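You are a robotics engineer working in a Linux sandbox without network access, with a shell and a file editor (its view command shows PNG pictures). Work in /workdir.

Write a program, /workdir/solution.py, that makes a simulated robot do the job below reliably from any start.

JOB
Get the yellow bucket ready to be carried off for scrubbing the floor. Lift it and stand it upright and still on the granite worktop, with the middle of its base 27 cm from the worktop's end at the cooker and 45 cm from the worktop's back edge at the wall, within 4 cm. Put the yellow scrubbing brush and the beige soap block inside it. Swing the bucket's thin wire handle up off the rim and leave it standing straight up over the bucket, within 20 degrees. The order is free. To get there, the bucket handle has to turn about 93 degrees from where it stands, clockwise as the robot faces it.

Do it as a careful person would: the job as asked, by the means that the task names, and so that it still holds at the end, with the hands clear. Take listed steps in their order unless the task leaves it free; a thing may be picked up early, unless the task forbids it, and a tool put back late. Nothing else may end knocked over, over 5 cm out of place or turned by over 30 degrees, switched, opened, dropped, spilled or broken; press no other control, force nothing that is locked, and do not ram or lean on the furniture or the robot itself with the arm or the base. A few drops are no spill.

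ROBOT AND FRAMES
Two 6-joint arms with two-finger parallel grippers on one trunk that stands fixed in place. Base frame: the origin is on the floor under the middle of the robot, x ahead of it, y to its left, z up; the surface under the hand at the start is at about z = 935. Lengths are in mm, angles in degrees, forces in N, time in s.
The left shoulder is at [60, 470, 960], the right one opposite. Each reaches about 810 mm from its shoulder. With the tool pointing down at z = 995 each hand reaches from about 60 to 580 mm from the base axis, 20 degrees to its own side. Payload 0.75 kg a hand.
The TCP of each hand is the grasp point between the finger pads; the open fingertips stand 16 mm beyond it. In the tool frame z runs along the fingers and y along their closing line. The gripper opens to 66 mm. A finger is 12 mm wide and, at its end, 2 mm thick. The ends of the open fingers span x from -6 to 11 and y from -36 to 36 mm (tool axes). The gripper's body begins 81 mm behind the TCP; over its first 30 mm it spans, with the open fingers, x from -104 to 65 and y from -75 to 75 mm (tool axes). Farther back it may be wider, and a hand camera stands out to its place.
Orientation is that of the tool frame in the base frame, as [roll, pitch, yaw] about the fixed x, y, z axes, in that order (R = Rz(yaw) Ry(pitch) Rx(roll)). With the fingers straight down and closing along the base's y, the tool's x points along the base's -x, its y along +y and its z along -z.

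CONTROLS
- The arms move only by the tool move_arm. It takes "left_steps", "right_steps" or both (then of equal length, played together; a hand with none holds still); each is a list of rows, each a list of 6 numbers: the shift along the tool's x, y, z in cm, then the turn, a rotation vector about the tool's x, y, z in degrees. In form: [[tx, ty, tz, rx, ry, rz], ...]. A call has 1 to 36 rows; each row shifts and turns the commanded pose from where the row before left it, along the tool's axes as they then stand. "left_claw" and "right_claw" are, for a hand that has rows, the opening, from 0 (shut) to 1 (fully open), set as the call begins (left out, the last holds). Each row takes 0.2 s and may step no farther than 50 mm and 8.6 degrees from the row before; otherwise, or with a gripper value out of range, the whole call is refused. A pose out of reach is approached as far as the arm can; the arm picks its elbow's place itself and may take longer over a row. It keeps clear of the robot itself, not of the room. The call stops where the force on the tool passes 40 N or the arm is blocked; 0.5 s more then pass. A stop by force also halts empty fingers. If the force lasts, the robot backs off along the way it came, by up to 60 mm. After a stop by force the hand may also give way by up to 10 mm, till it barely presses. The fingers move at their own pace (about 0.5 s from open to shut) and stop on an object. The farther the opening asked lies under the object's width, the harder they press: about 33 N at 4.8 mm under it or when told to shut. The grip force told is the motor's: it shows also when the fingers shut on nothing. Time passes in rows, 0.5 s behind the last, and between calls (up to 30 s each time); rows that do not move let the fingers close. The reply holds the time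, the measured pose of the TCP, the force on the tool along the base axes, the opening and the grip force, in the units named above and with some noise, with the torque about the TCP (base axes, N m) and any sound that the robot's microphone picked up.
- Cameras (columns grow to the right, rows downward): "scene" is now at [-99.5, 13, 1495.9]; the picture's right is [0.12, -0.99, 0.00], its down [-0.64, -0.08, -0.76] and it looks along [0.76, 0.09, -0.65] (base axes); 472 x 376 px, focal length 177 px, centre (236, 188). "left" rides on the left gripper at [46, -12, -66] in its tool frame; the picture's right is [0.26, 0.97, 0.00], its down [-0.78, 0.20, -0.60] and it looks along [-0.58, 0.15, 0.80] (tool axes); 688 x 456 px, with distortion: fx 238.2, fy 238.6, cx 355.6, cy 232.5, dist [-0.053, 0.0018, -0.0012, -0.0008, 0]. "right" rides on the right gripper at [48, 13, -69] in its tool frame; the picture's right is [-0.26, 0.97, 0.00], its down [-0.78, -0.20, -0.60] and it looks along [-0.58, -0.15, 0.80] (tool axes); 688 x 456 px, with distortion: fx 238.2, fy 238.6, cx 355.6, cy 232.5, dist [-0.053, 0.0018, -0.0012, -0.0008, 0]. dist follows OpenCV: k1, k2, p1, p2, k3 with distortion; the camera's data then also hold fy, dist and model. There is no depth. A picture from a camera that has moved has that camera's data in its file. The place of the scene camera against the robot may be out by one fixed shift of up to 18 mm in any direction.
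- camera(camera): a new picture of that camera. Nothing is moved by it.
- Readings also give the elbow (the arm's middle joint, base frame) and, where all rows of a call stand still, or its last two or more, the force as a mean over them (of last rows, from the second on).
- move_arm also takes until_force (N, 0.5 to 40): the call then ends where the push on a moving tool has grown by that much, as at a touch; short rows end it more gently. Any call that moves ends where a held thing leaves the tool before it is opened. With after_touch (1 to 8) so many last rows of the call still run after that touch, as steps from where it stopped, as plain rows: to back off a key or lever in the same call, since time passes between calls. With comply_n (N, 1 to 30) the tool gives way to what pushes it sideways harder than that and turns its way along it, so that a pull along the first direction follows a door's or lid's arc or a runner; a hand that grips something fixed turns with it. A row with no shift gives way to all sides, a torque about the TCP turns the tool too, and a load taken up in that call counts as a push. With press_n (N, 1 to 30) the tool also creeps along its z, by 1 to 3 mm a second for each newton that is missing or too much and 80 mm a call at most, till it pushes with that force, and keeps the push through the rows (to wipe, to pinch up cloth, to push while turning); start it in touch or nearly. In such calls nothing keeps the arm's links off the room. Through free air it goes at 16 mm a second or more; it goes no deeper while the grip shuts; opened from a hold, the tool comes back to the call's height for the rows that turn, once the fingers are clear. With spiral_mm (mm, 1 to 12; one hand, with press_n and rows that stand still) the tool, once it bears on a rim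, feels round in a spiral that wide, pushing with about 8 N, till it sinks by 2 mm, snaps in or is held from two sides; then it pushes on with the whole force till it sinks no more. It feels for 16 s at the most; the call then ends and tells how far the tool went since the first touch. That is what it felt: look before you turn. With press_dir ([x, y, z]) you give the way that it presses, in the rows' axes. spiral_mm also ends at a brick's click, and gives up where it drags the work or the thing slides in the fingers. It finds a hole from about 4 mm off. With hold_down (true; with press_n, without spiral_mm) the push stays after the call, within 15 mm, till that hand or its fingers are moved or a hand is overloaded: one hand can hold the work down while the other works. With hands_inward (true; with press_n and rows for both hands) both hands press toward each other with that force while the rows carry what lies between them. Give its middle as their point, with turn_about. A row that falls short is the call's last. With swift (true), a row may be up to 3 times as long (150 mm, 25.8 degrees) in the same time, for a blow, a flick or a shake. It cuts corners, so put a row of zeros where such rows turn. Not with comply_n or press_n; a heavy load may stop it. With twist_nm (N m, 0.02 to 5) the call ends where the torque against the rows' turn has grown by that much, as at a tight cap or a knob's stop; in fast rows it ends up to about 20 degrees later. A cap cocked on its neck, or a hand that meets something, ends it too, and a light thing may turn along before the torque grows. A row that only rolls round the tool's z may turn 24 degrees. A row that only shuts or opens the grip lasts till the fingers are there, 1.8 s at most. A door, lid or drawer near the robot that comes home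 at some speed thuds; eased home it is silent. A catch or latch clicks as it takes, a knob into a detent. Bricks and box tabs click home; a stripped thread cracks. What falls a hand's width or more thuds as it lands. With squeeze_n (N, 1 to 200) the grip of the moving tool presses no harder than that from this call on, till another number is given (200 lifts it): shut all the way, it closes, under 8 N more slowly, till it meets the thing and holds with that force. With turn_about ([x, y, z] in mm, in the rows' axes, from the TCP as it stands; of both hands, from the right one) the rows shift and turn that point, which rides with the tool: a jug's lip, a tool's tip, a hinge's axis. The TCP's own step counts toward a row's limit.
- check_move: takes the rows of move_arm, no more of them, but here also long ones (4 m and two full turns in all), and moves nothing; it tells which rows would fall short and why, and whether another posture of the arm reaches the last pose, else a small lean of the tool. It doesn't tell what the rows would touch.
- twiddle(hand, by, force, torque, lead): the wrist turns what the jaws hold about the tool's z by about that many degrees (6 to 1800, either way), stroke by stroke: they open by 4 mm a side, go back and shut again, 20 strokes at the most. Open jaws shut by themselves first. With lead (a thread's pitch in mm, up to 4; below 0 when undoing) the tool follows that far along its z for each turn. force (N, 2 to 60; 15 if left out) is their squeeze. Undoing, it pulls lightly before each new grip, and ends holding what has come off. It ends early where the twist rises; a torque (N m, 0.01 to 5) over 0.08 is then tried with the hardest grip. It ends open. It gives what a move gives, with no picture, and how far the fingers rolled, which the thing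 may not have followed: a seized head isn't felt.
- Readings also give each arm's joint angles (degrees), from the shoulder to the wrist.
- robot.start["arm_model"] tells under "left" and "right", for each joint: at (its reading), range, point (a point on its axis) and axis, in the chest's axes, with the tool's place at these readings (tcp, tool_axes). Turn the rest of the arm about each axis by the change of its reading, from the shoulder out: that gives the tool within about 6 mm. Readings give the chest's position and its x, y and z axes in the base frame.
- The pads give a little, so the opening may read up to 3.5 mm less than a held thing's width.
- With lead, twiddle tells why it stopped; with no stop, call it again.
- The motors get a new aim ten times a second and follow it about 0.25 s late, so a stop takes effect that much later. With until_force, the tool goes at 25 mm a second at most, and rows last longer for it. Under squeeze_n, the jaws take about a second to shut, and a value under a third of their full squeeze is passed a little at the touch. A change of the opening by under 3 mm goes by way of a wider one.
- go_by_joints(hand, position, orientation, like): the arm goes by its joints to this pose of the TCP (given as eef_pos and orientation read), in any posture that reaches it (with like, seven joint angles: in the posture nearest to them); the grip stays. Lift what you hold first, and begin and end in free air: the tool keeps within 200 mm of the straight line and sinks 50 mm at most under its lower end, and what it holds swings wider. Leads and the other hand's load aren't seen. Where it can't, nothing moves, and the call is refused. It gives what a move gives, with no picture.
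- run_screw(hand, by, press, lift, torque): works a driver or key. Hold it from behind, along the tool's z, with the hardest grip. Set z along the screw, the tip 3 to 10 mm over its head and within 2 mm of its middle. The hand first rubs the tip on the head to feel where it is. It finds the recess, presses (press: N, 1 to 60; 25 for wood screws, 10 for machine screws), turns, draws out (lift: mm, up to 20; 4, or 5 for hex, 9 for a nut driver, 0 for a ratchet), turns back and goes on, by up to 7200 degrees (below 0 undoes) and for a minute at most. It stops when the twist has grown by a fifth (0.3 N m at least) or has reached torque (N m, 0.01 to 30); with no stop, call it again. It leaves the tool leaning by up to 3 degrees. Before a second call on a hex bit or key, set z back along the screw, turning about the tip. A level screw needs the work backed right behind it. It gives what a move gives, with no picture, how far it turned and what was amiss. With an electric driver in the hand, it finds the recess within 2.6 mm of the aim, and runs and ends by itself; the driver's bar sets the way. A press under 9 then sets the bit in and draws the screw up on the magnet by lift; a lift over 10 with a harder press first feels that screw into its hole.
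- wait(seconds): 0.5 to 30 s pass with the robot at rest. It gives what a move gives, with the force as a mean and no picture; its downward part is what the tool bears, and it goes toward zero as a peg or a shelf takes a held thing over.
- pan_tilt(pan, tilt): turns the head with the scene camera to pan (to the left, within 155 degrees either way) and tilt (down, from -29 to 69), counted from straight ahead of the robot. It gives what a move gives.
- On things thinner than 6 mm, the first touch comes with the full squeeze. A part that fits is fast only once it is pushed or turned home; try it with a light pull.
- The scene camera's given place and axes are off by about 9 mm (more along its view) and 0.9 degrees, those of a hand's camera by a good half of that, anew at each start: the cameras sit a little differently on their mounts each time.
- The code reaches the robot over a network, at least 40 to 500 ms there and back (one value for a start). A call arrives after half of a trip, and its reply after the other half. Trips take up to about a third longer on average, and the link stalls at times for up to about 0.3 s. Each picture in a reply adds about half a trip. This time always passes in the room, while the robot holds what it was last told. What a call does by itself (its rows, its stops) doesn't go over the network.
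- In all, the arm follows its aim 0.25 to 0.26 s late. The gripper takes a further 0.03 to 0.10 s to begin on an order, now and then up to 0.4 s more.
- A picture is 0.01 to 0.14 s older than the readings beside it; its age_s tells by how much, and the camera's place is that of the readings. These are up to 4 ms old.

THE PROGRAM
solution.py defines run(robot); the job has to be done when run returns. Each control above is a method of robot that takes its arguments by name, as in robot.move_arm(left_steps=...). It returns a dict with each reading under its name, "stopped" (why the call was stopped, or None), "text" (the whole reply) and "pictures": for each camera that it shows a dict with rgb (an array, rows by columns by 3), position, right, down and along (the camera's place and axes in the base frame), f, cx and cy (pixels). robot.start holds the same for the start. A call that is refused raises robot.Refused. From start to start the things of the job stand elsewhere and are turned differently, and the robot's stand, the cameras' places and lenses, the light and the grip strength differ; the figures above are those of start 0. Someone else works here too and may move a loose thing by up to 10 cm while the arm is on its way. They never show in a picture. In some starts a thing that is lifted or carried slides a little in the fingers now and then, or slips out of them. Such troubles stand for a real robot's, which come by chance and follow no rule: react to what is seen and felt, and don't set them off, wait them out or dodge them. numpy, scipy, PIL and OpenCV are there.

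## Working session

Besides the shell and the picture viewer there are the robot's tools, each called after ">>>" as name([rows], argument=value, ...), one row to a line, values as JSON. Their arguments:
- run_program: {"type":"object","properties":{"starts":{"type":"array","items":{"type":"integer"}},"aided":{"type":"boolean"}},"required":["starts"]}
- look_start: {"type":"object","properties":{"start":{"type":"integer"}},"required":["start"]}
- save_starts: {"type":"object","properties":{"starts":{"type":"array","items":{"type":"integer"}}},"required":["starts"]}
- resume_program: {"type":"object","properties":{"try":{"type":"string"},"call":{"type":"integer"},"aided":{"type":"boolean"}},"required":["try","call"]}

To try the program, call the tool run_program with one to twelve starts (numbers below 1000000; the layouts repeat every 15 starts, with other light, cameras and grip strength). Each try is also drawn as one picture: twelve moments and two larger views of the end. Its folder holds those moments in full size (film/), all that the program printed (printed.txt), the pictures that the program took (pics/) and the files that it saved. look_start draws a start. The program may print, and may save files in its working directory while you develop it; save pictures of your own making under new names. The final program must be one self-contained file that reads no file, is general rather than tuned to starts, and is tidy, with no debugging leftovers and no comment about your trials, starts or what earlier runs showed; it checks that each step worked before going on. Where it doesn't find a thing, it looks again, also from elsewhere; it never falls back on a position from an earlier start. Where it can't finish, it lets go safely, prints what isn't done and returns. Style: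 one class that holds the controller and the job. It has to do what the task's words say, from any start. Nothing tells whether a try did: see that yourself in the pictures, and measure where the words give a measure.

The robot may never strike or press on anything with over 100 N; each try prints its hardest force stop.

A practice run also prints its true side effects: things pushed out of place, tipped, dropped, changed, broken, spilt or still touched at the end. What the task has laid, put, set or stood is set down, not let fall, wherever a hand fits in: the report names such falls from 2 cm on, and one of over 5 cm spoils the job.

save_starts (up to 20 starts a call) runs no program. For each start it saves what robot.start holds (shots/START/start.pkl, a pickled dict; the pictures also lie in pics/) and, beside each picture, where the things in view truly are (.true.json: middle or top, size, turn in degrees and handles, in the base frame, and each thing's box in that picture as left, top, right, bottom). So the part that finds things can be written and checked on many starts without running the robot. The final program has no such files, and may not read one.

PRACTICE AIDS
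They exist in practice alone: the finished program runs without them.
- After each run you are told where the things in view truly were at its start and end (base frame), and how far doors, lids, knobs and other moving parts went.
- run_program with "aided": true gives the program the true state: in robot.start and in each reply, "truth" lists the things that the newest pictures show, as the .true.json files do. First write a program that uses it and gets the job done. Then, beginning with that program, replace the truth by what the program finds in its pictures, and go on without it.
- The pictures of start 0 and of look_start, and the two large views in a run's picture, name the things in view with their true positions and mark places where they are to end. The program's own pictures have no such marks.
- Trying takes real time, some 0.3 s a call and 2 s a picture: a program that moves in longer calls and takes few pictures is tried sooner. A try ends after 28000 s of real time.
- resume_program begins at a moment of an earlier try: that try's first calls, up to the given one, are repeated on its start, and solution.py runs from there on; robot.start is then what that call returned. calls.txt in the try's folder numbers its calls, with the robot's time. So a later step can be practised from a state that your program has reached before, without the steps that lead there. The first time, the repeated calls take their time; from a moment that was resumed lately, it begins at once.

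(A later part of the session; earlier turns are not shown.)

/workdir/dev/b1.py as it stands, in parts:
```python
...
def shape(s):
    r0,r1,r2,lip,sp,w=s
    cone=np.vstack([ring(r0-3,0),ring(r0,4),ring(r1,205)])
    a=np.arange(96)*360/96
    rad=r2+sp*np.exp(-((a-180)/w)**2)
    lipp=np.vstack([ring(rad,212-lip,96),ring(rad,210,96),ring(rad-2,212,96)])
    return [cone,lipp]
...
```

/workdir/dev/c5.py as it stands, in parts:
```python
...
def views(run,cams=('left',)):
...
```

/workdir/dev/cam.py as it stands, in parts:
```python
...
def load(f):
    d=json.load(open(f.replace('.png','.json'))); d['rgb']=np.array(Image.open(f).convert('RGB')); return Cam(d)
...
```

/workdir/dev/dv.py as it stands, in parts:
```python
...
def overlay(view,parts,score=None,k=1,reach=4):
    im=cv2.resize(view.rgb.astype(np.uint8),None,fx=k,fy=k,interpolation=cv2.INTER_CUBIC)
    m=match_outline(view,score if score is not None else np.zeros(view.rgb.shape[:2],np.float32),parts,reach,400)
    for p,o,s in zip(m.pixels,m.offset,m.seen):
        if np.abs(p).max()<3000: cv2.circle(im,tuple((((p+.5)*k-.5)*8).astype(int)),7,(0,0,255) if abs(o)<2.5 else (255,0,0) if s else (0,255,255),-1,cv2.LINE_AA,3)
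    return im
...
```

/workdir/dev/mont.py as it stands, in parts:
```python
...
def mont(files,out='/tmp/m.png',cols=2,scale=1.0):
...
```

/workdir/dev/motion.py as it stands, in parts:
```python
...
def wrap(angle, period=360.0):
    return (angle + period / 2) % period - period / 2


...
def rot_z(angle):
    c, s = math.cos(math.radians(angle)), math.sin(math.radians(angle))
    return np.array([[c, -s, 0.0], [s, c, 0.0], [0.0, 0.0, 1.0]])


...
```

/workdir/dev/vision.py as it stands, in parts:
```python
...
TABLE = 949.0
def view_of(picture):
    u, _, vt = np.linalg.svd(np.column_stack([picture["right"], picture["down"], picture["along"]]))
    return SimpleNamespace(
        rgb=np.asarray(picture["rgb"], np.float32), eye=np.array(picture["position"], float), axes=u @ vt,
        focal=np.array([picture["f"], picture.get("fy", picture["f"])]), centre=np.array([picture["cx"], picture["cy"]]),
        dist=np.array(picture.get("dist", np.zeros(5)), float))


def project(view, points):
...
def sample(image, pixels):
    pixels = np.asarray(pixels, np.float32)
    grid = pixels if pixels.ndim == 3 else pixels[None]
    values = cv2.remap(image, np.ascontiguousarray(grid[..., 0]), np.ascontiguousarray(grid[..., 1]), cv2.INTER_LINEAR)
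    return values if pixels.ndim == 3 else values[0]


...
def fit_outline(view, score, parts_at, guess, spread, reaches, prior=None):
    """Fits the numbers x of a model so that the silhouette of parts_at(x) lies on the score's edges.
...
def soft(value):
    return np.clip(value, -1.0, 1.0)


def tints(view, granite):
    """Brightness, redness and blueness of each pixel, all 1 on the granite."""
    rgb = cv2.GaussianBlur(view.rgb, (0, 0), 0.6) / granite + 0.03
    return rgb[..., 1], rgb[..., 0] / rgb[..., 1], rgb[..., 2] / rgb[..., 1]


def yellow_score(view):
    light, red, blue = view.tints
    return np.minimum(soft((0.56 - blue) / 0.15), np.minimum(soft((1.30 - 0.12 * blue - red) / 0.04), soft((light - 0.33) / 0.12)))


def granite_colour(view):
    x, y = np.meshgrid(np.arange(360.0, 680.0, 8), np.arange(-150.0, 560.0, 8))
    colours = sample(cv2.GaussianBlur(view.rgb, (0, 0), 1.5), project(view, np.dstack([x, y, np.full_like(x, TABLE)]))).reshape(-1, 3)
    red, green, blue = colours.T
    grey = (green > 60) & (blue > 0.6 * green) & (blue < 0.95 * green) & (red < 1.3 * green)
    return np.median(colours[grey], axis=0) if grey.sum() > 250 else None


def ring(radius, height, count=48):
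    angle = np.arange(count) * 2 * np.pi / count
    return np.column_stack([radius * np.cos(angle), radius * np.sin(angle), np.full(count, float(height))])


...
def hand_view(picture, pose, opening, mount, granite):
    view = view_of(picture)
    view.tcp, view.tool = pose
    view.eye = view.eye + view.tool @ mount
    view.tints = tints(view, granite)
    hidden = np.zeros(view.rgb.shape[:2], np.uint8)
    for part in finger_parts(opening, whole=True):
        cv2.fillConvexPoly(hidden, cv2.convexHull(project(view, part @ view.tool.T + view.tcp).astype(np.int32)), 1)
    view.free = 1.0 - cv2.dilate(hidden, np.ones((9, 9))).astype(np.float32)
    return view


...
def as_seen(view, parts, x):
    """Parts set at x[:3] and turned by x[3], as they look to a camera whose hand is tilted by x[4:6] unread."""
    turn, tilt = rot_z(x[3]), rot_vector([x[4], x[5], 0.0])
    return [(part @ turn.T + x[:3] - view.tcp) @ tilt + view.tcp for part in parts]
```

View /tmp/m.png

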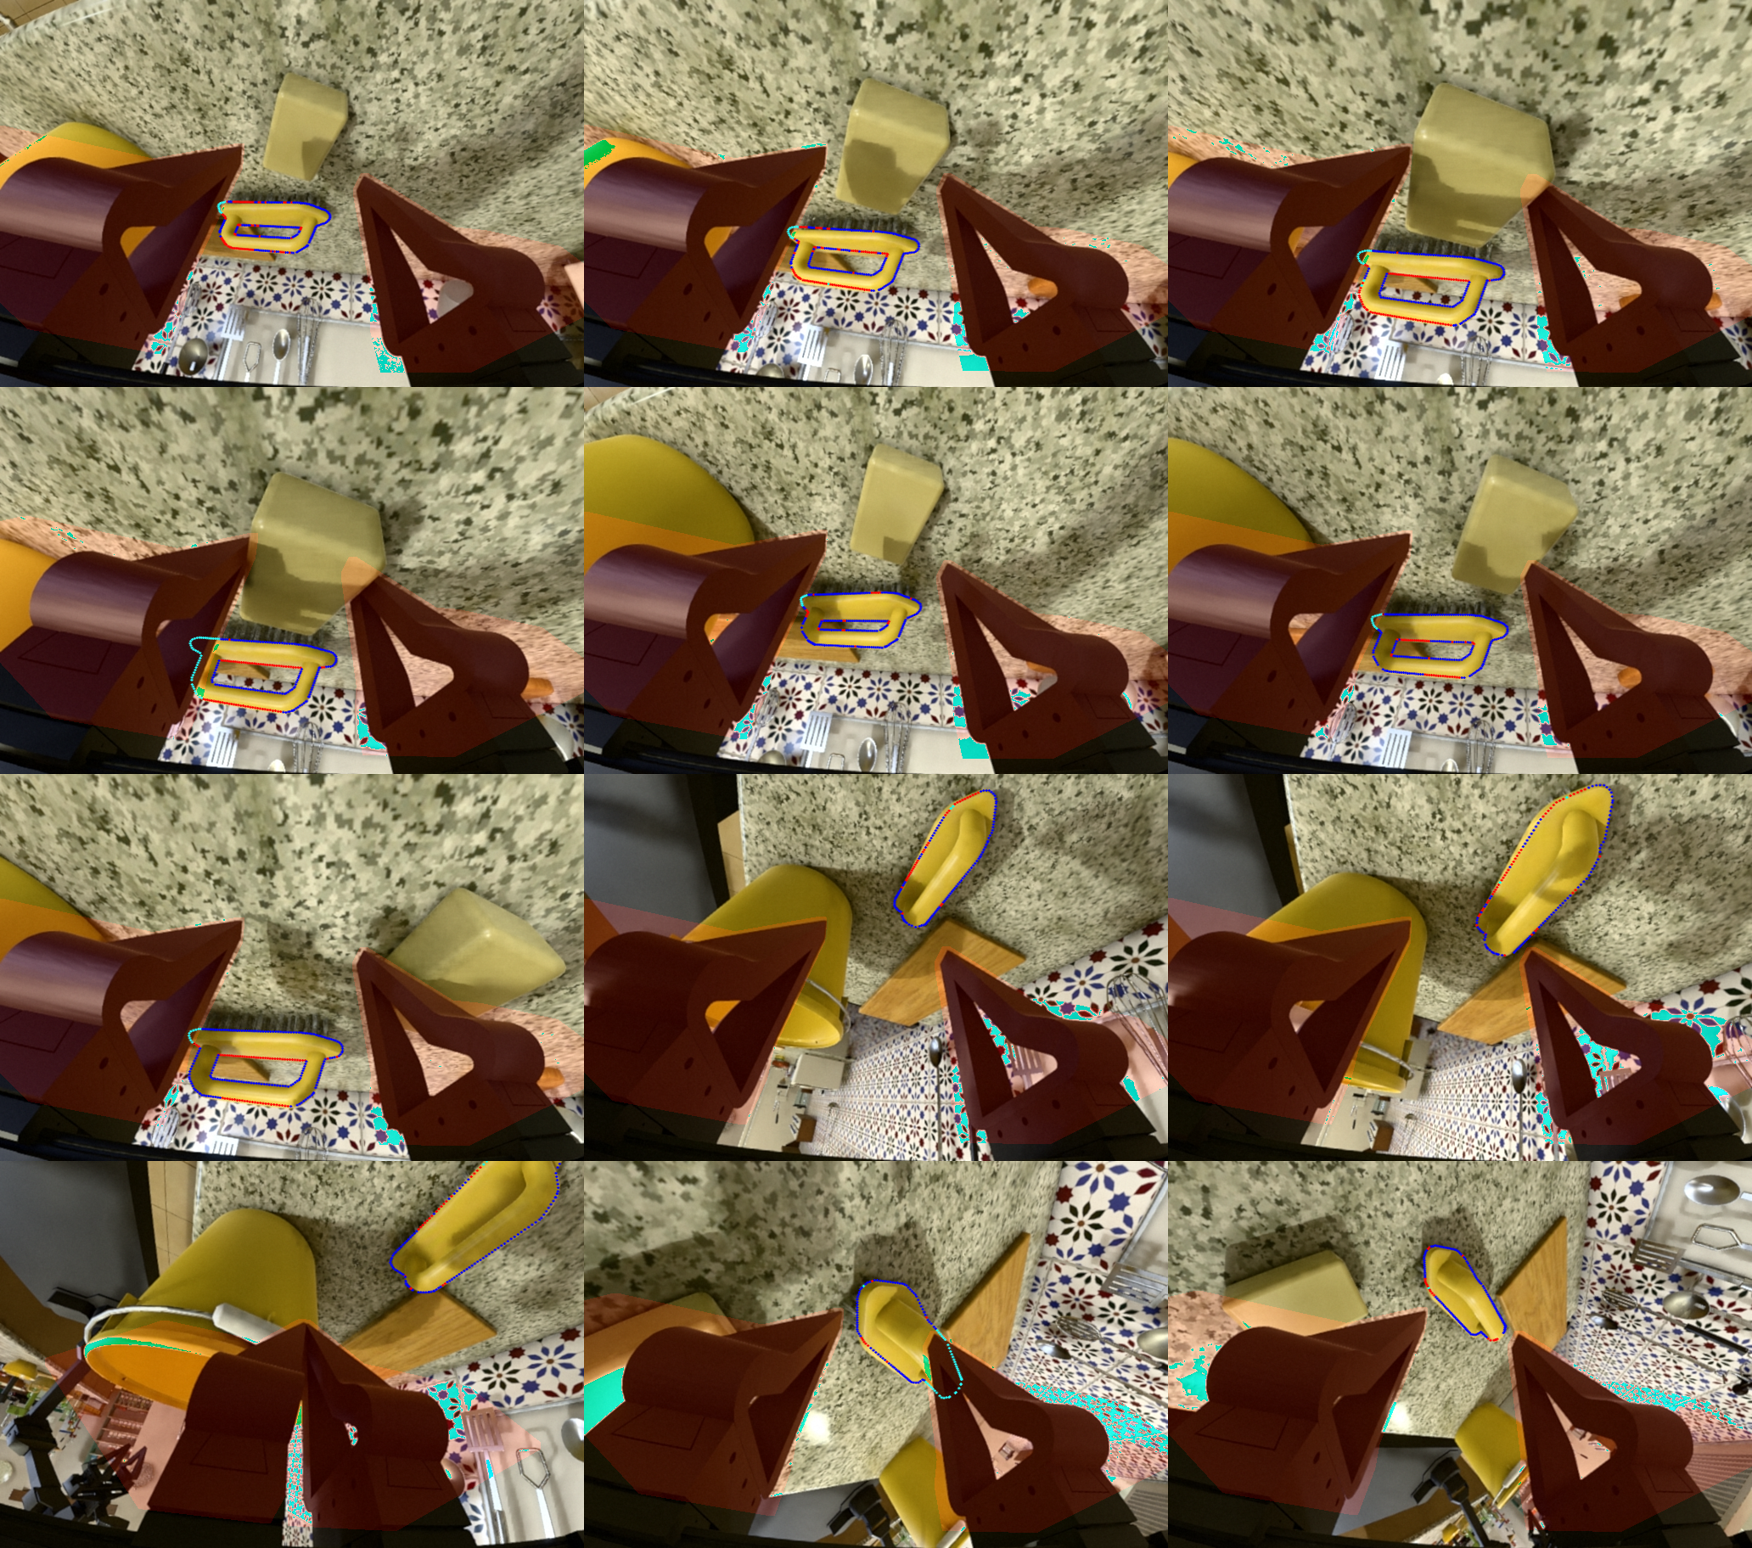

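```bash
cd /workdir/dev; python - <<'E'
import re
s=open('vision.py').read()
s=s.replace("""    view.free = 1.0 - cv2.dilate(hidden, np.ones((9, 9))).astype(np.float32)""","""    hidden = cv2.dilate(hidden, np.ones((9, 9))) & ((view.tints[0] < 0.3) | (view.tints[2] > 1.1) & (view.tints[0] < 0.8))
    view.free = 1.0 - cv2.dilate(hidden, np.ones((9, 9))).astype(np.float32)""")
open('vision.py','w').write(s)
E
cat > c6.py <<'E'
exec(open('c5.py').read().split("if __name__")[0])
ims=[]
def show3(v,P,h):
    u=project(v,P).astype(int); 
    crop=lambda a:cv2.resize(cv2.getRectSubPix(a.astype(np.float32),(2*h,2*h),(float(u[0]),float(u[1]))),(150,150),interpolation=cv2.INTER_NEAREST)
    l,r,b=v.tints
    g=lambda a:np.dstack([np.clip(a*255,0,255)]*3)
    return np.hstack([crop(v.rgb),g(crop((r-.9)/.3)),g(crop((b-.5)/.7))]).astype(np.uint8)
for i in range(15):
    st=pickle.load(open(f'../shots/{i}/start.pkl','rb'))
    T={t['name']:t for t in json.load(open(f'../shots/{i}/pics/000_scene.true.json'))['things']}
    for c,h in (('left',75),('scene',25)):
        v=view_of(st['pictures'][c]); v.tints=tints(v,granite_colour(v)); P=np.array(T['soap block']['centre'])
        if i<10: ims.append(show3(v,P,h))
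for n,v,T in views('007_start0'):
    if n in (37,39): ims.append(show3(v,np.array(T['soap block']['centre']),120))
for n,v,T in views('005_start0'):
    if n in (31,33): ims.append(show3(v,np.array(T['soap block']['centre']),120))
mont(ims,cols=4)
E
python c6.py
```

```text
(no output)
```

View /tmp/m.png

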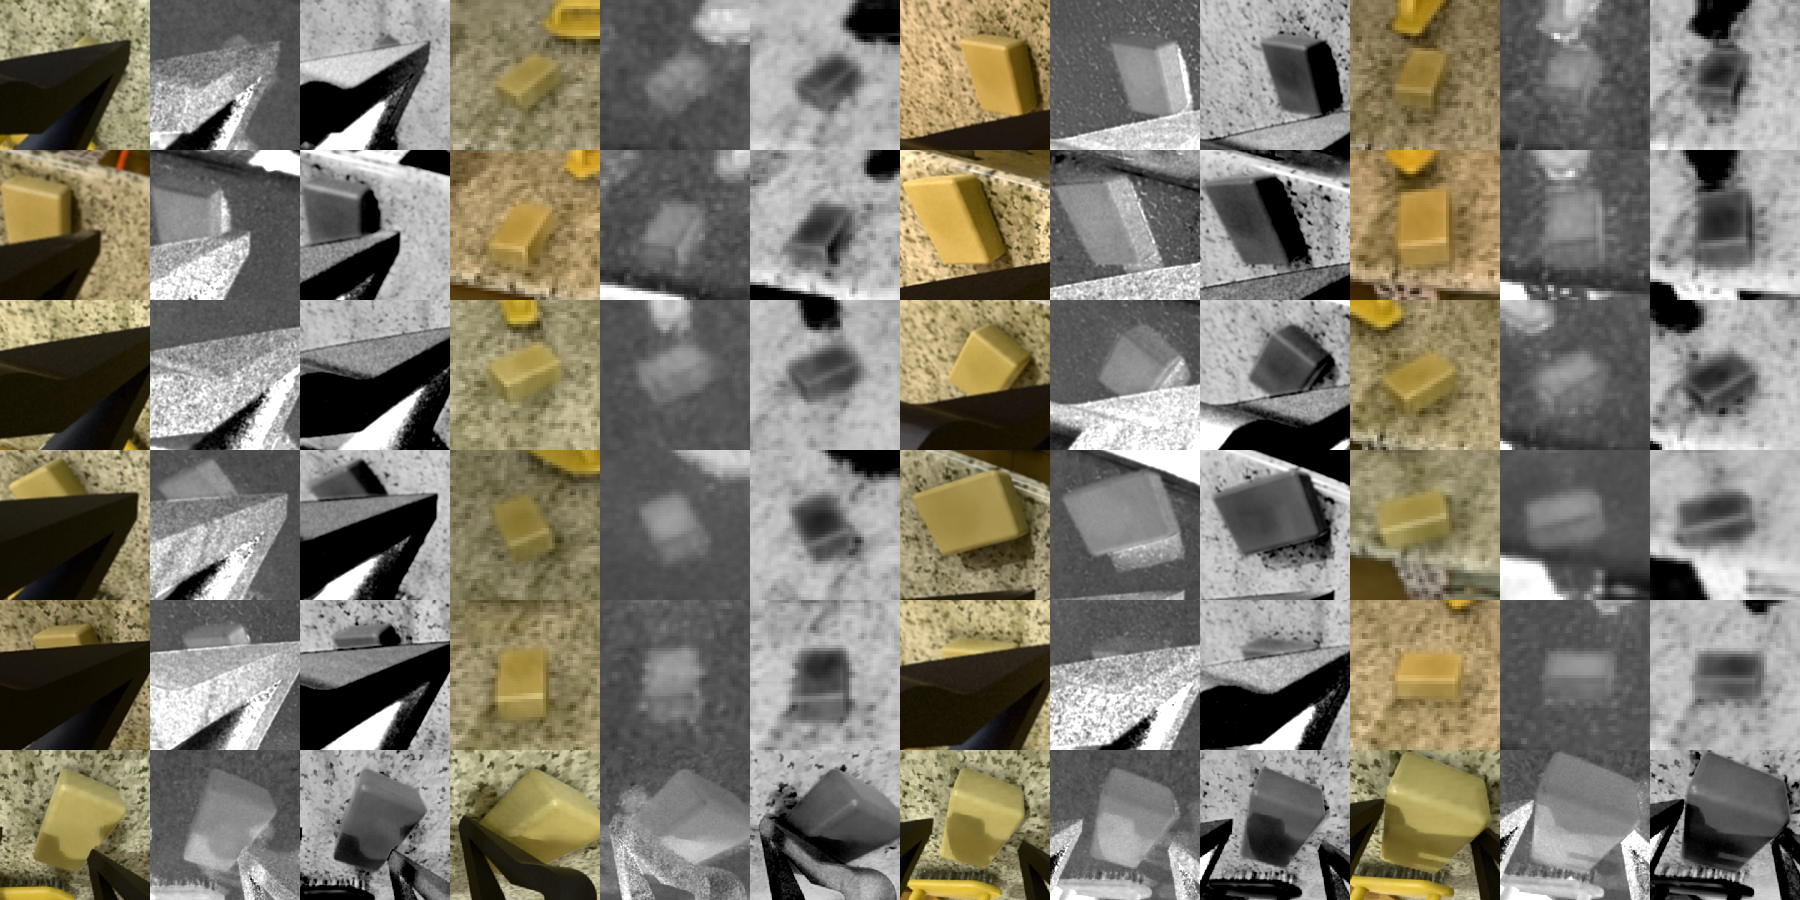

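```bash
cd /workdir/dev; sed -i 's|return np.hstack(\[crop(v.rgb).*|y=l*(1-b); return np.hstack([crop(v.rgb),cv2.applyColorMap(np.clip(crop(y)*2.0*255,0,255).astype(np.uint8),cv2.COLORMAP_TURBO)[...,::-1],cv2.applyColorMap(np.clip(crop(y+.15*(np.minimum(l,1.)-1))*2*255,0,255).astype(np.uint8),cv2.COLORMAP_TURBO)[...,::-1]]).astype(np.uint8)|' c6.py; python c6.py
```

```text
(no output)
```

View /tmp/m.png

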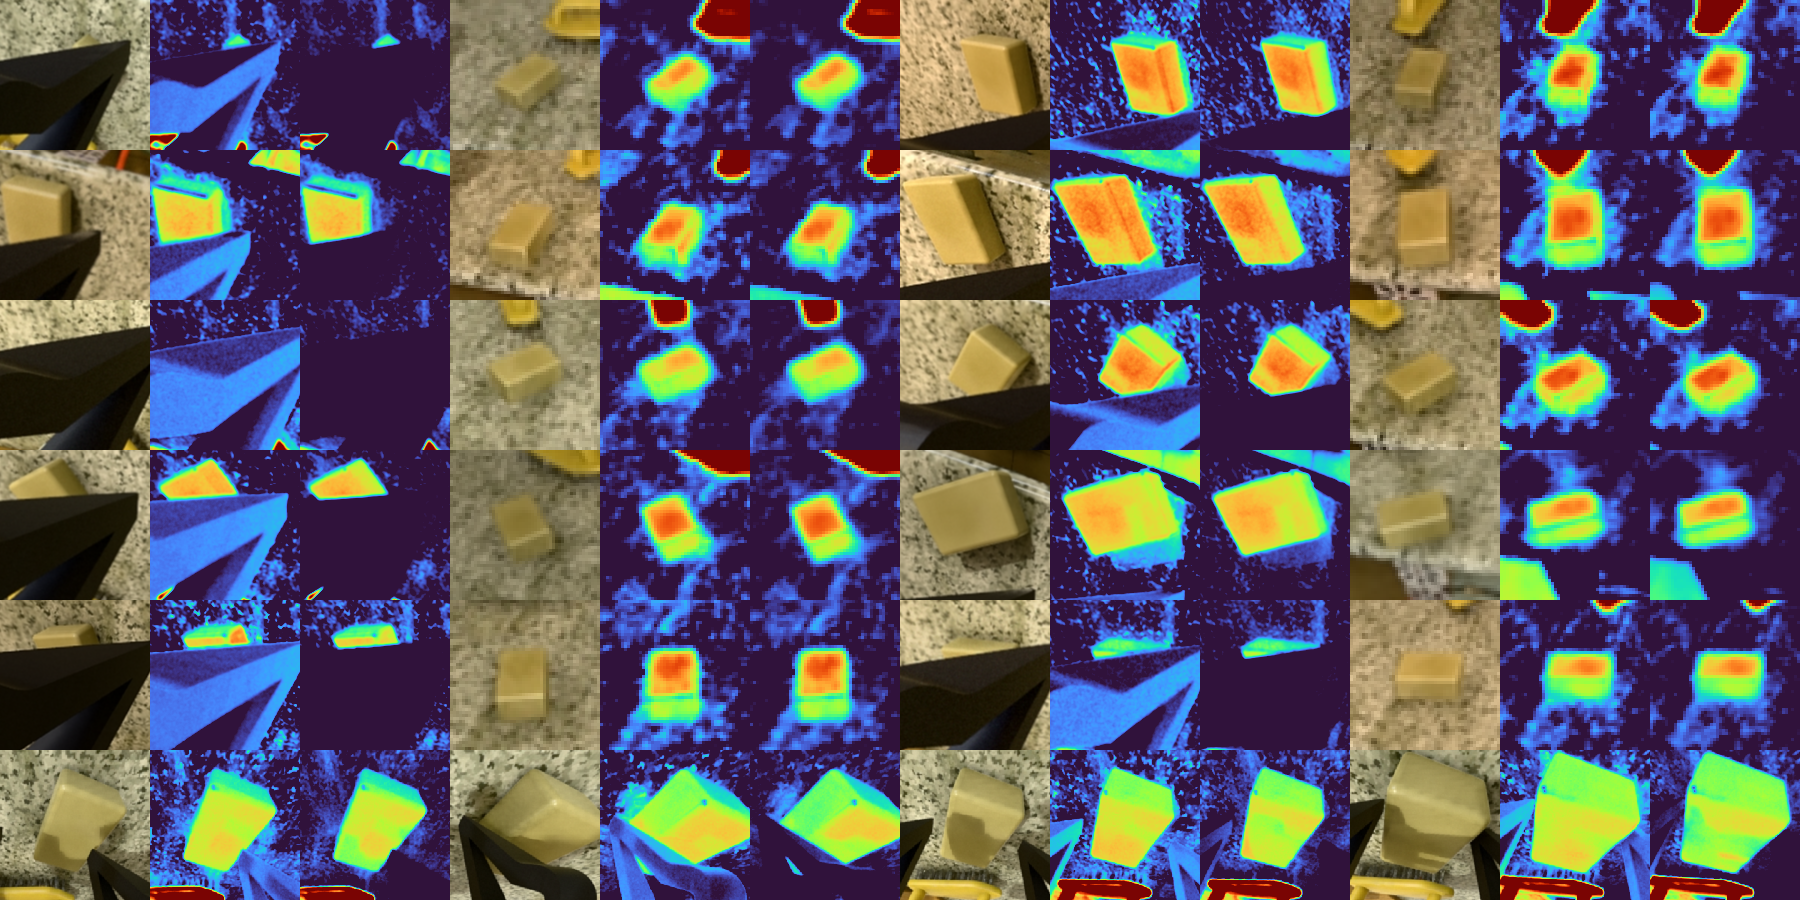

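```bash
cd /workdir/dev; python - <<'E'
s=open('vision.py').read()
a=s.index("def yellow_score"); b=s.index("def granite_colour")
s=s[:a]+'''def warmth_of(view):
    light, _, blue = view.tints
    return light * (1.0 - blue) + 0.15 * (np.minimum(light, 1.0) - 1.0)


def yellow_score(view):
    light, red, blue = view.tints
    yellow = np.maximum(soft((0.56 - blue) / 0.15), soft((warmth_of(view) - 0.4) / 0.12))
    return np.minimum.reduce([yellow, soft((1.30 - 0.12 * blue - red) / 0.04), soft((light - 0.33) / 0.12)]) * view.free


def beige_score(view):
    warmth = warmth_of(view)
    return np.minimum.reduce([soft((warmth - 0.12) / 0.06), soft((0.54 - warmth) / 0.06), soft((1.22 - view.tints[1]) / 0.04)]) * view.free


'''+s[b:]
s+='''

def scene_view(picture, granite):
    view = view_of(picture)
    view.tcp, view.tints, view.free = view.eye, tints(view, granite), np.ones(view.rgb.shape[:2], np.float32)
    return view


def prism(half_outline, low, high, bevel):
    """A plate, mirrored about the x axis, with its top and bottom edges bevelled."""
    full = np.vstack([half_outline, np.array(half_outline) * [1, -1]])
    small = full * (1.0 - bevel / np.abs(full).max(0))
    levels = ((small, low), (full, low + bevel), (full, high - bevel), (small, high))
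    return np.vstack([np.insert(points, 2, z, axis=1) for points, z in levels])


def block_parts(length, width, height):
    x, y = length / 2, width / 2
    return [prism([(-x, y - 2.5), (-x + 2.5, y), (x - 2.5, y), (x, y - 2.5)], 0.0, height, 2.5)]


def brush_parts():
    plate = prism([(-81, 16), (-78, 24), (-69, 28), (43, 28), (57, 25), (78, 9), (81.5, 3)], 26.0, 37.5, 3.0)
    oval = np.vstack([ring(math.cos(a), math.sin(a), 8) for a in np.radians([-75, -35, 0, 35, 75])])[:, [0, 2, 1]] * [8, 14, 8]
    loop = [oval + [x, 0, z] for x, z in ((58, 35), (49.5, 67), (38, 76), (-53, 76), (-64, 67), (-63, 35))]
    return [plate] + [np.vstack(pair) for pair in zip(loop, loop[1:])]


def bucket_parts():
    spout = 6.8 * np.exp(-((np.arange(96) * 3.75 - 180.0) / 12.0) ** 2)
    lip = [ring(radius + spout, height, 96) for radius, height in ((108.4, 204.3), (108.4, 210), (106.4, 212))]
    return [np.vstack([ring(77.4, 0), ring(80.4, 4), ring(105, 205)]), np.vstack(lip)]


def filling(parts, count=60):
    """Points spread through convex parts."""
    random = np.random.default_rng(0)
    sizes = np.array([np.prod(np.sort(np.ptp(part, axis=0))[1:]) for part in parts])
    points = []
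    for part, share in zip(parts, sizes / sizes.sum()):
        pairs = part[random.integers(len(part), size=(2, math.ceil(count * share)))]
        points.append(0.9 * (pairs[0] + (pairs[1] - pairs[0]) * random.random((pairs.shape[1], 1)) ** 3) + 0.1 * part.mean(0))
    return np.vstack(points)


def likely_places(view, score, parts, yaws, low, high, step, count):
    """The places and turns, within a box on the worktop, where the parts would cover most of the score."""
    grid = np.stack(np.meshgrid(np.arange(low[0], high[0], step), np.arange(low[1], high[1], step), [TABLE]), -1).reshape(-1, 3)
    points = filling(parts)
    cover = np.array([sample(score, project(view, grid[:, None] + points @ rot_z(yaw).T)).mean(1) for yaw in yaws])
    places = []
    while len(places) < count and cover.max() > 0.1:
        turn, spot = np.unravel_index(np.argmax(cover), cover.shape)
        places.append(np.array([*grid[spot], yaws[turn], 0.0, 0.0]))
        alike = np.abs(wrap(np.array(yaws) - yaws[turn])) < 40.0
        cover[np.ix_(alike, np.linalg.norm(grid - grid[spot], axis=1) < 50.0)] = 0.0
    return places


def hide(view, parts):
    """Marks the pixels that these parts cover as telling nothing."""
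    hidden = np.zeros(view.free.shape, np.uint8)
    for part in parts:
        cv2.fillConvexPoly(hidden, cv2.convexHull(project(view, part).round().astype(np.int32)), 1)
    return 1.0 - cv2.dilate(hidden, np.ones((5, 5))).astype(np.float32)
'''
s=s.replace("    view.tints = tints(view, granite)\n    hidden","    view.tints = tints(view, granite)\n    hidden")
open('vision.py','w').write(s)
E
cat > c7.py <<'E'
for f in ('motion','vision','devtools','dv'): exec(open(f+'.py').read())
import time
def truth(i):
    T={t['name']:t for c in ('scene','left','right') for t in json.load(open(f'../shots/{i}/pics/000_{c}.true.json'))['things']}
    g=T['far worktop']['top']; return T,np.array([g[0]-10,g[1]-120])
def locate(v,sc,parts,yaws,count=4):
    best=(None,0,0)
    for x0 in likely_places(v,sc,parts,yaws,(300,-300),(780,620),10.,count):
        x,q,h=fit_outline(v,sc,lambda x:as_seen(v,parts,x),x0,[30,30,1,20 if len(yaws)>1 else .1,.01,.01],(5,3,2))
        if q>best[1]: best=(x,q,h)
    return best
if __name__=='__main__':
  ims=[]
  for i in range(15):
    st=pickle.load(open(f'../shots/{i}/start.pkl','rb')); T,G=truth(i); p=st['pictures']['scene']
    t0=time.time()
    v=scene_view(p,granite_colour(view_of(p)))
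    b=locate(v,yellow_score(v),bucket_parts(),[0.],1); free=hide(v,as_seen(v,bucket_parts(),b[0]))
    r=locate(v,yellow_score(v)*free,brush_parts(),list(range(0,360,20)))
    s=locate(v,beige_score(v)*free,block_parts(85,55,38),list(range(0,180,20)))
    out=f'{i} {time.time()-t0:.1f}s'
    for n,(x,q,h),per in (('bucket',b,1e-9),('scrubbing brush',r,360),('soap block',s,180)):
        out+=f" | {x[:2]-T[n]['centre'][:2]} {wrap(x[3]-T[n]['yaw'],per):.0f} q{q:.2f} h{h}"
    print(out)
    im=overlay(v,as_seen(v,bucket_parts(),b[0])+as_seen(v,brush_parts(),r[0])+as_seen(v,block_parts(85,55,38),s[0]),k=3)
    u=(project(v,[*(G+[0,80]),1000])*3).astype(int); ims.append(im[u[1]-150:u[1]+130,u[0]-230:u[0]+330])
  mont(ims,cols=3)
E
python c7.py
```

```text
0 0.7s | [-8.3  7.6] -0 q0.99 h128 | [-19.1  -9.1] 0 q0.69 h87 | [-5.4 -9.7] 4 q1.00 h220
1 0.6s | [-16.6   4.1] 0 q0.99 h126 | [-22.    0.4] -179 q1.00 h81 | [-2.3  4.4] -1 q0.98 h208
2 0.6s | [-9.4 14.2] 0 q0.99 h128 | [-20.1   4.2] 3 q0.74 h89 | [-12.6  -1.6] 1 q1.00 h214
3 0.6s | [-4.7  1. ] -0 q0.95 h122 | [-10.2  -4.8] 0 q1.00 h79 | [0.4 0.1] -0 q0.94 h198
4 0.6s | [ 4.5 -2.7] -0 q0.95 h121 | [-3.2 -0.5] 180 q1.00 h74 | [9.3 2.9] 1 q1.00 h220
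5 0.6s | [-25.  17.] -0 q0.86 h107 | [-31.6 -16.3] 177 q1.00 h87 | [-15.6   3.2] -2 q0.93 h195
6 0.6s | [-7.4 11.1] -0 q1.00 h126 | [-6.9  3.5] -2 q1.00 h82 | [-1.9  2.4] 2 q1.00 h220
7 0.6s | [ 5.1 13.2] 0 q0.91 h115 | [ 3.3 13.5] -180 q1.00 h84 | [ 8.7 18.9] -3 q1.00 h220
8 0.6s | [-18.    7.6] 0 q0.98 h125 | [-22.9  -4.4] -3 q0.85 h116 | [-13.7  -1.5] 0 q1.00 h216
9 0.6s | [0.7 2.5] 0 q0.95 h120 | [ 8.9 -0.1] -178 q1.00 h78 | [ 2.3 -1.9] 2 q1.00 h215
10 0.6s | [-3.6  6.9] -0 q0.98 h123 | [-7.1  4.8] 0 q1.00 h79 | [-1.9  3.7] 0 q1.00 h218
11 0.6s | [-13.5  -1.9] -0 q0.94 h117 | [-10.9  -8.2] 0 q1.00 h76 | [-9.  -8.7] -2 q1.00 h220
12 0.6s | [-13.3   2.4] 0 q0.96 h118 | [ 7.5 -6.9] -178 q0.75 h86 | [-0.8 -2.5] 5 q1.00 h213
13 0.6s | [-3.8 -2.9] 0 q0.98 h126 | [ -1.9 -20.2] 171 q0.74 h60 | [ 9.7 -4. ] -5 q0.97 h202
14 0.6s | [-13.3   9.1] 0 q0.84 h105 | [-26.5 -14.1] -179 q0.99 h72 | [-2.2 -7.1] 20 q0.96 h202
```

View /tmp/m.png

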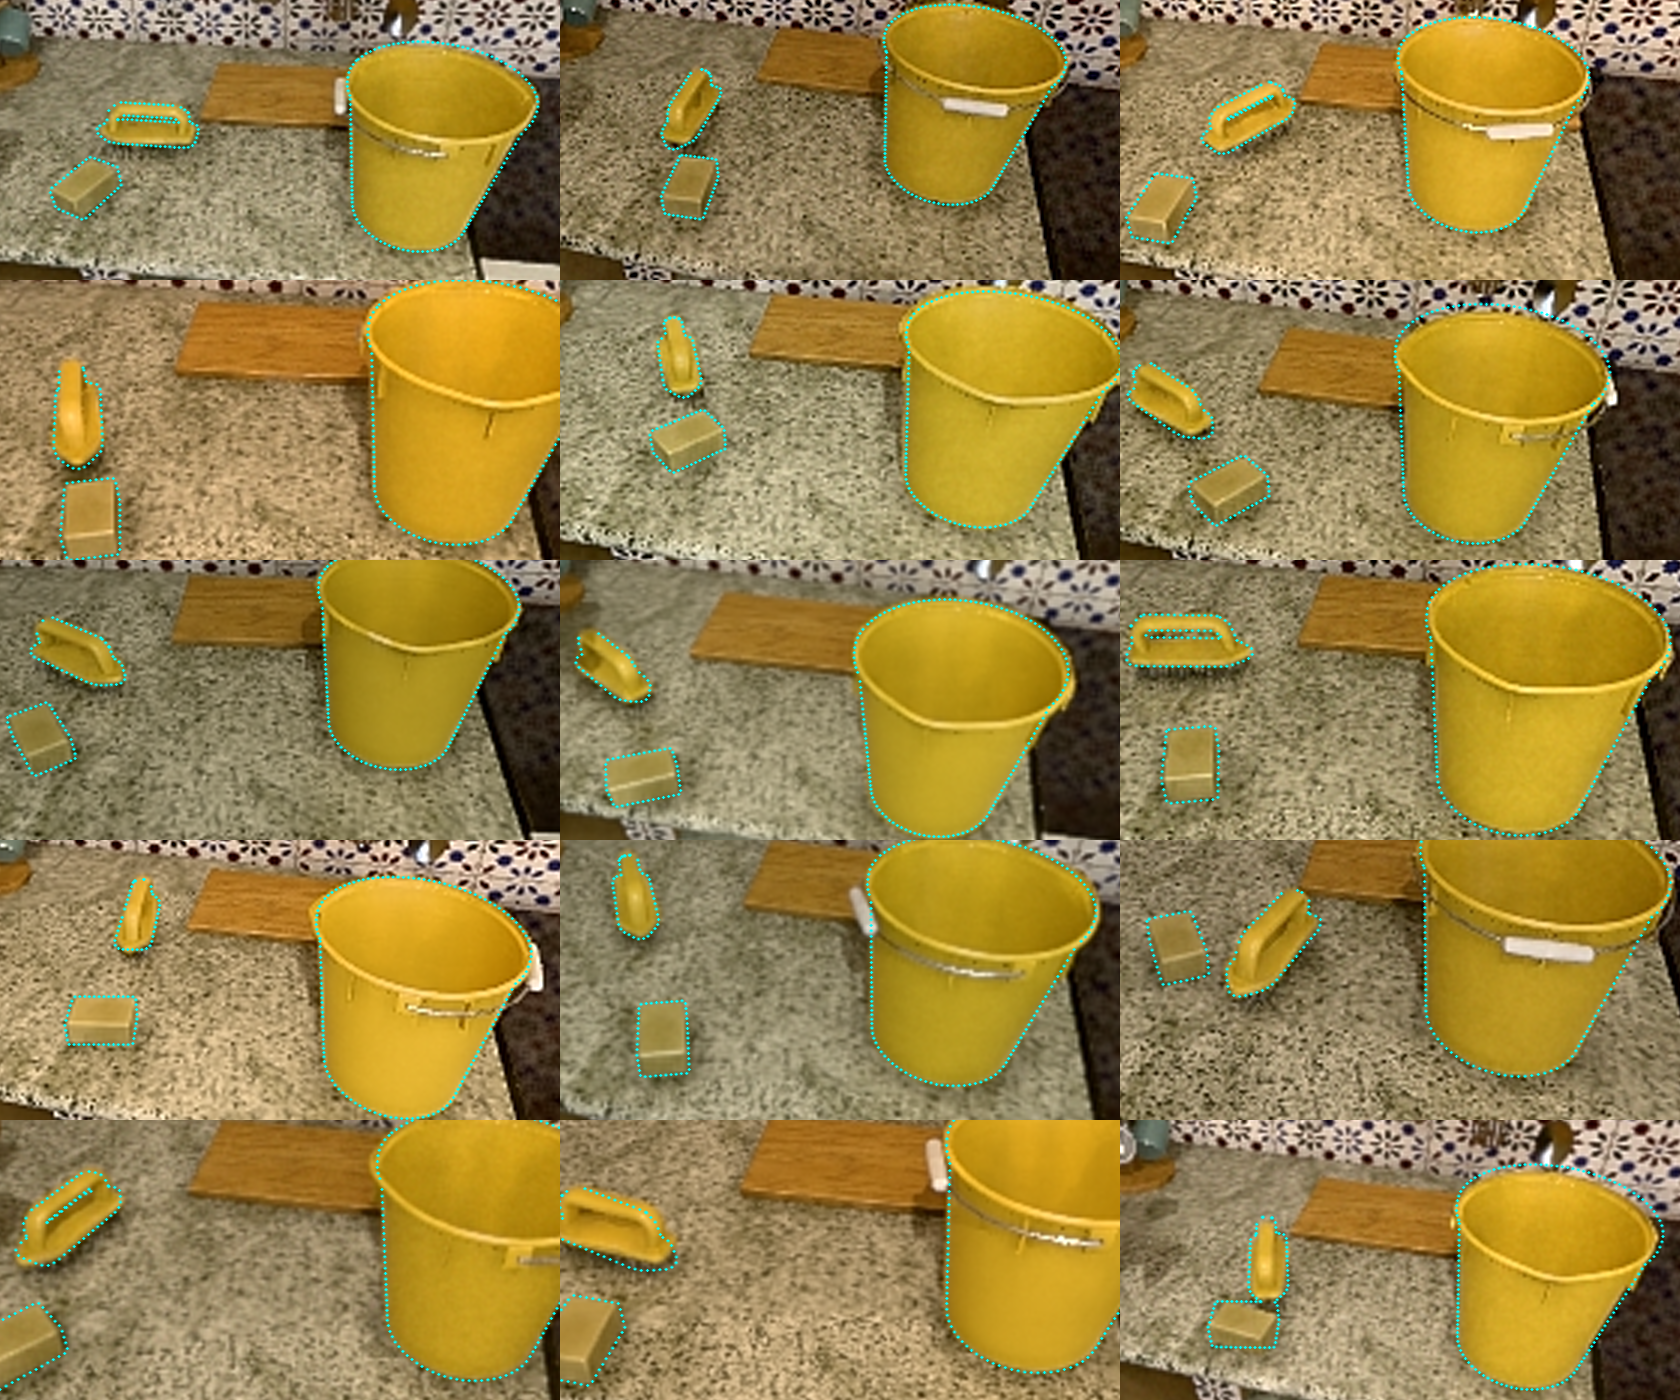

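```bash
cd /workdir/dev; cat >> vision.py <<'E'


def granite_score(view):
    light, red, blue = (cv2.GaussianBlur(tint, (0, 0), 0.7) for tint in view.tints)
    return np.minimum.reduce([soft((0.06 - np.abs(red - 1.0)) / 0.03), soft((0.16 - np.abs(blue - 0.98)) / 0.08), soft((light - 0.4) / 0.15)])


def granite_edge(view, free, axis, places, along, height=TABLE):
    """Going through places on one base axis, where the granite ends; judged over a stretch along the other axis."""
    grid = np.meshgrid(places, along)[::1 - 2 * axis]
    pixels = project(view, np.dstack([*grid, np.full(grid[0].shape, height)]))
    seen = sample(free, pixels)
    profile = (sample(granite_score(view), pixels) * seen).sum(0) / np.maximum(seen.sum(0), 4.0)
    step = np.convolve(profile, np.r_[-np.ones(20), 0.0, np.ones(20)] / 20, "same")
    step[:20] = step[-20:] = 0.0
    return places[np.argmax(step)] if step.max() > 0.8 else None


def wire_evidence(view, x):
    """For every third degree round a bucket, how clearly the handle shows against its wall; 0 where it couldn't."""
    heights = np.arange(160.0, 201.0, 1.5)
    points = np.array(as_seen(view, [ring(114.0, z, 120) for z in heights], np.r_[x[:3], 0.0, x[4:]]))
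    pixels = project(view, points)
    pale = sample(view.tints[2], pixels)
    contrast = pale[heights > 180].max(0) - np.median(pale[heights < 180], axis=0)
    sight = view.eye - points[-1]
    facing = (ring(1.0, 0.0, 120) * sight).sum(1) / np.linalg.norm(sight[:, :2], axis=1)
    seen = (facing > 0.5) & (sample(view.free, pixels).min(0) > 0.9) & (pale[heights < 180].max(0) < 0.7)
    return contrast, seen
E
cat > c8.py <<'E'
exec(open('c7.py').read().split("if __name__")[0])
ims=[]; E=[]
for i in range(15):
    st=pickle.load(open(f'../shots/{i}/start.pkl','rb')); T,G=truth(i); p=st['pictures']['scene']
    v=scene_view(p,granite_colour(view_of(p))); parts=bucket_parts()
    x=likely_places(v,yellow_score(v),parts,[0.],(300,-300),(780,620),10.,1)[0]
    x,q,h=fit_outline(v,yellow_score(v),lambda x:as_seen(v,parts,x),x,[30,30,1,60,.01,.01],(5,3,2))
    free=hide(v,as_seen(v,parts,x))
    f=granite_edge(v,free,0,np.arange(520,150,-2.),np.arange(-60,260,8.),919.)
    b=granite_edge(v,free,0,np.arange(700,1100,2.),np.arange(100,500,8.))
    e=granite_edge(v,free,1,np.arange(0,-400,-2.),np.arange((f or 300)+30,(f or 300)+500,8.))
    d=x[:2]-T['bucket']['centre'][:2]
    E.append([f-G[0],b-G[0],e-G[1] if e else np.nan,*d])
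    print(i,E[-1],'depth',b-f,'q%.2f'%q, 'yaw',x[3],(T['bucket']['yaw']-90)%360)
    c,s=wire_evidence(v,x)
    U=sample(v.rgb,project(v,np.array(as_seen(v,[ring(114.,z,360) for z in np.arange(225,150,-1.5)],np.r_[x[:3],0,x[4:]])))).astype(np.uint8)
    P=np.full((50,360,3),255,np.uint8)
    for k in range(120):
        if s[k]: P[49-int(np.clip(c[k],0,.49)*100):,3*k:3*k+3]=(0,0,0)
    th=int(T['bucket']['yaw']-90)
    for a in range(-90,90): P[0:3,(th+a)%360]=(255,0,0)
    P[40]=(0,200,0)
    ims.append(np.vstack([U,P]))
E=np.array(E); print(np.nanmean(E,0),np.nanstd(E,0)); print('rel',np.nanmean(E[:,0]-E[:,3]),np.nanstd(E[:,0]-E[:,3]),np.nanmean(E[:,1]-E[:,3]),np.nanstd(E[:,1]-E[:,3]),np.nanmean(E[:,2]-E[:,4]),np.nanstd(E[:,2]-E[:,4]))
mont(ims,cols=3,scale=1.5)
E
python c8.py
```

```text
0 [np.float64(-180.0), np.float64(418.0), np.float64(-260.0), np.float64(-8.58767399420816), np.float64(7.555900480821151)] depth 598.0 q1.00 yaw -23.210052166797915 90.0
1 [np.float64(-178.0), np.float64(434.0), np.float64(-264.0), np.float64(-16.527196209755743), np.float64(4.073688360521075)] depth 612.0 q1.00 yaw 7.581264580816035 180.0Traceback (most recent call last):
  File "/workdir/dev/c8.py", line 13, in <module>
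    E.append([f-G[0],b-G[0],e-G[1] if e else np.nan,*d])
              ~^~~~~
TypeError: unsupported operand type(s) for -: 'NoneType' and 'float'
```

View /tmp/m.png

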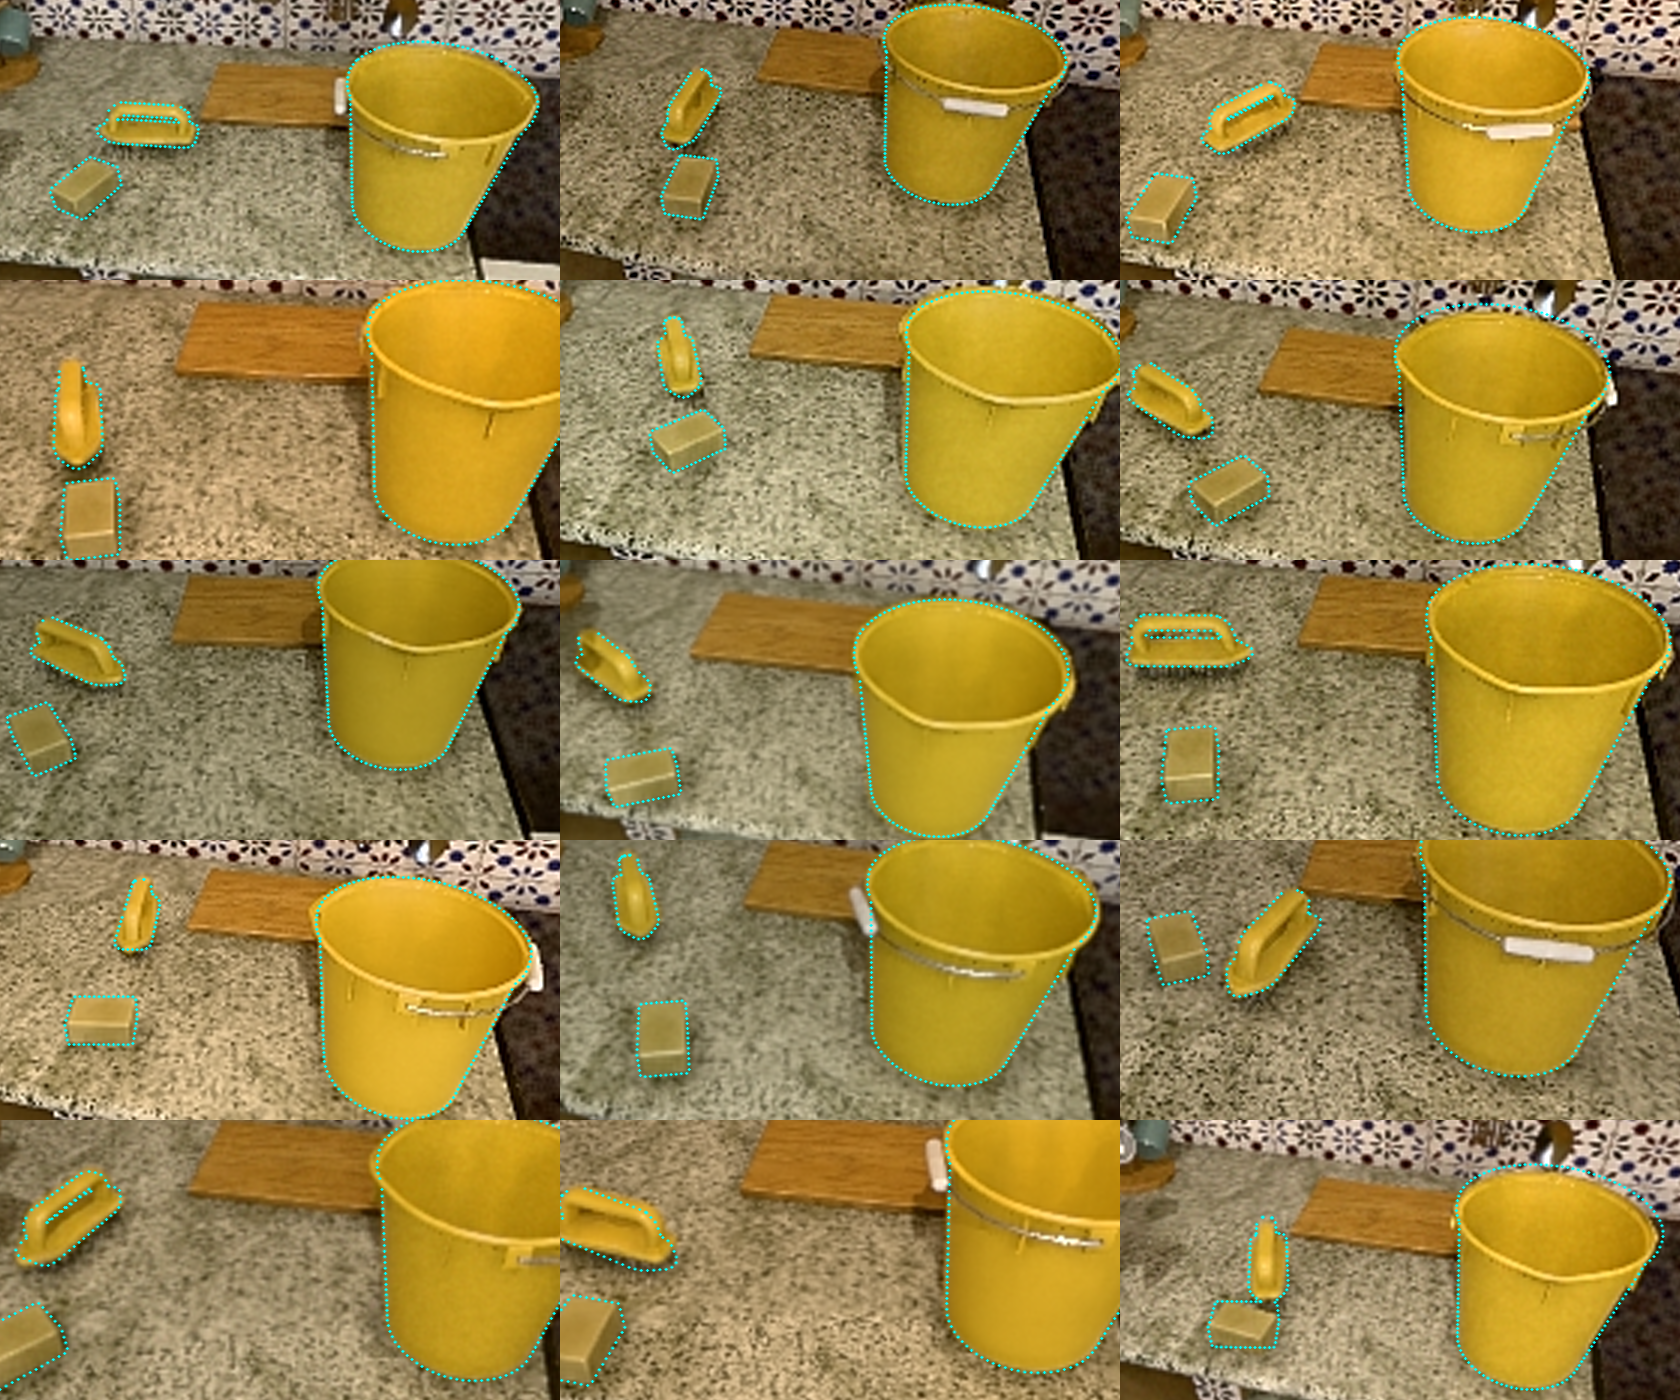

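```bash
cd /workdir/dev; cat > c9.py <<'E'
exec(open('c7.py').read().split("if __name__")[0])
ims=[]
for i in (0,2,3,5,6,7,9,14):
    st=pickle.load(open(f'../shots/{i}/start.pkl','rb')); T,G=truth(i); p=st['pictures']['scene']
    v=scene_view(p,granite_colour(view_of(p)))
    y,x=np.meshgrid(np.arange(600,-400,-2.5)+G[1],np.arange(560,-320,-2.5)+G[0])
    px=project(v,np.dstack([x,y,np.full_like(x,949)]))
    a=sample(v.rgb,px).astype(np.uint8); b=np.dstack([(sample(granite_score(v),px)*127+127).astype(np.uint8)]*3)
    for im in (a,b):
        im[int(110/2.5),::4]=im[int((560+165)/2.5),::4]=(255,0,0); im[::4,int(870/2.5)]=(255,0,0)
    ims+= [a,b]
mont(ims,cols=4)
E
python c9.py
```

```text
(no output)
```

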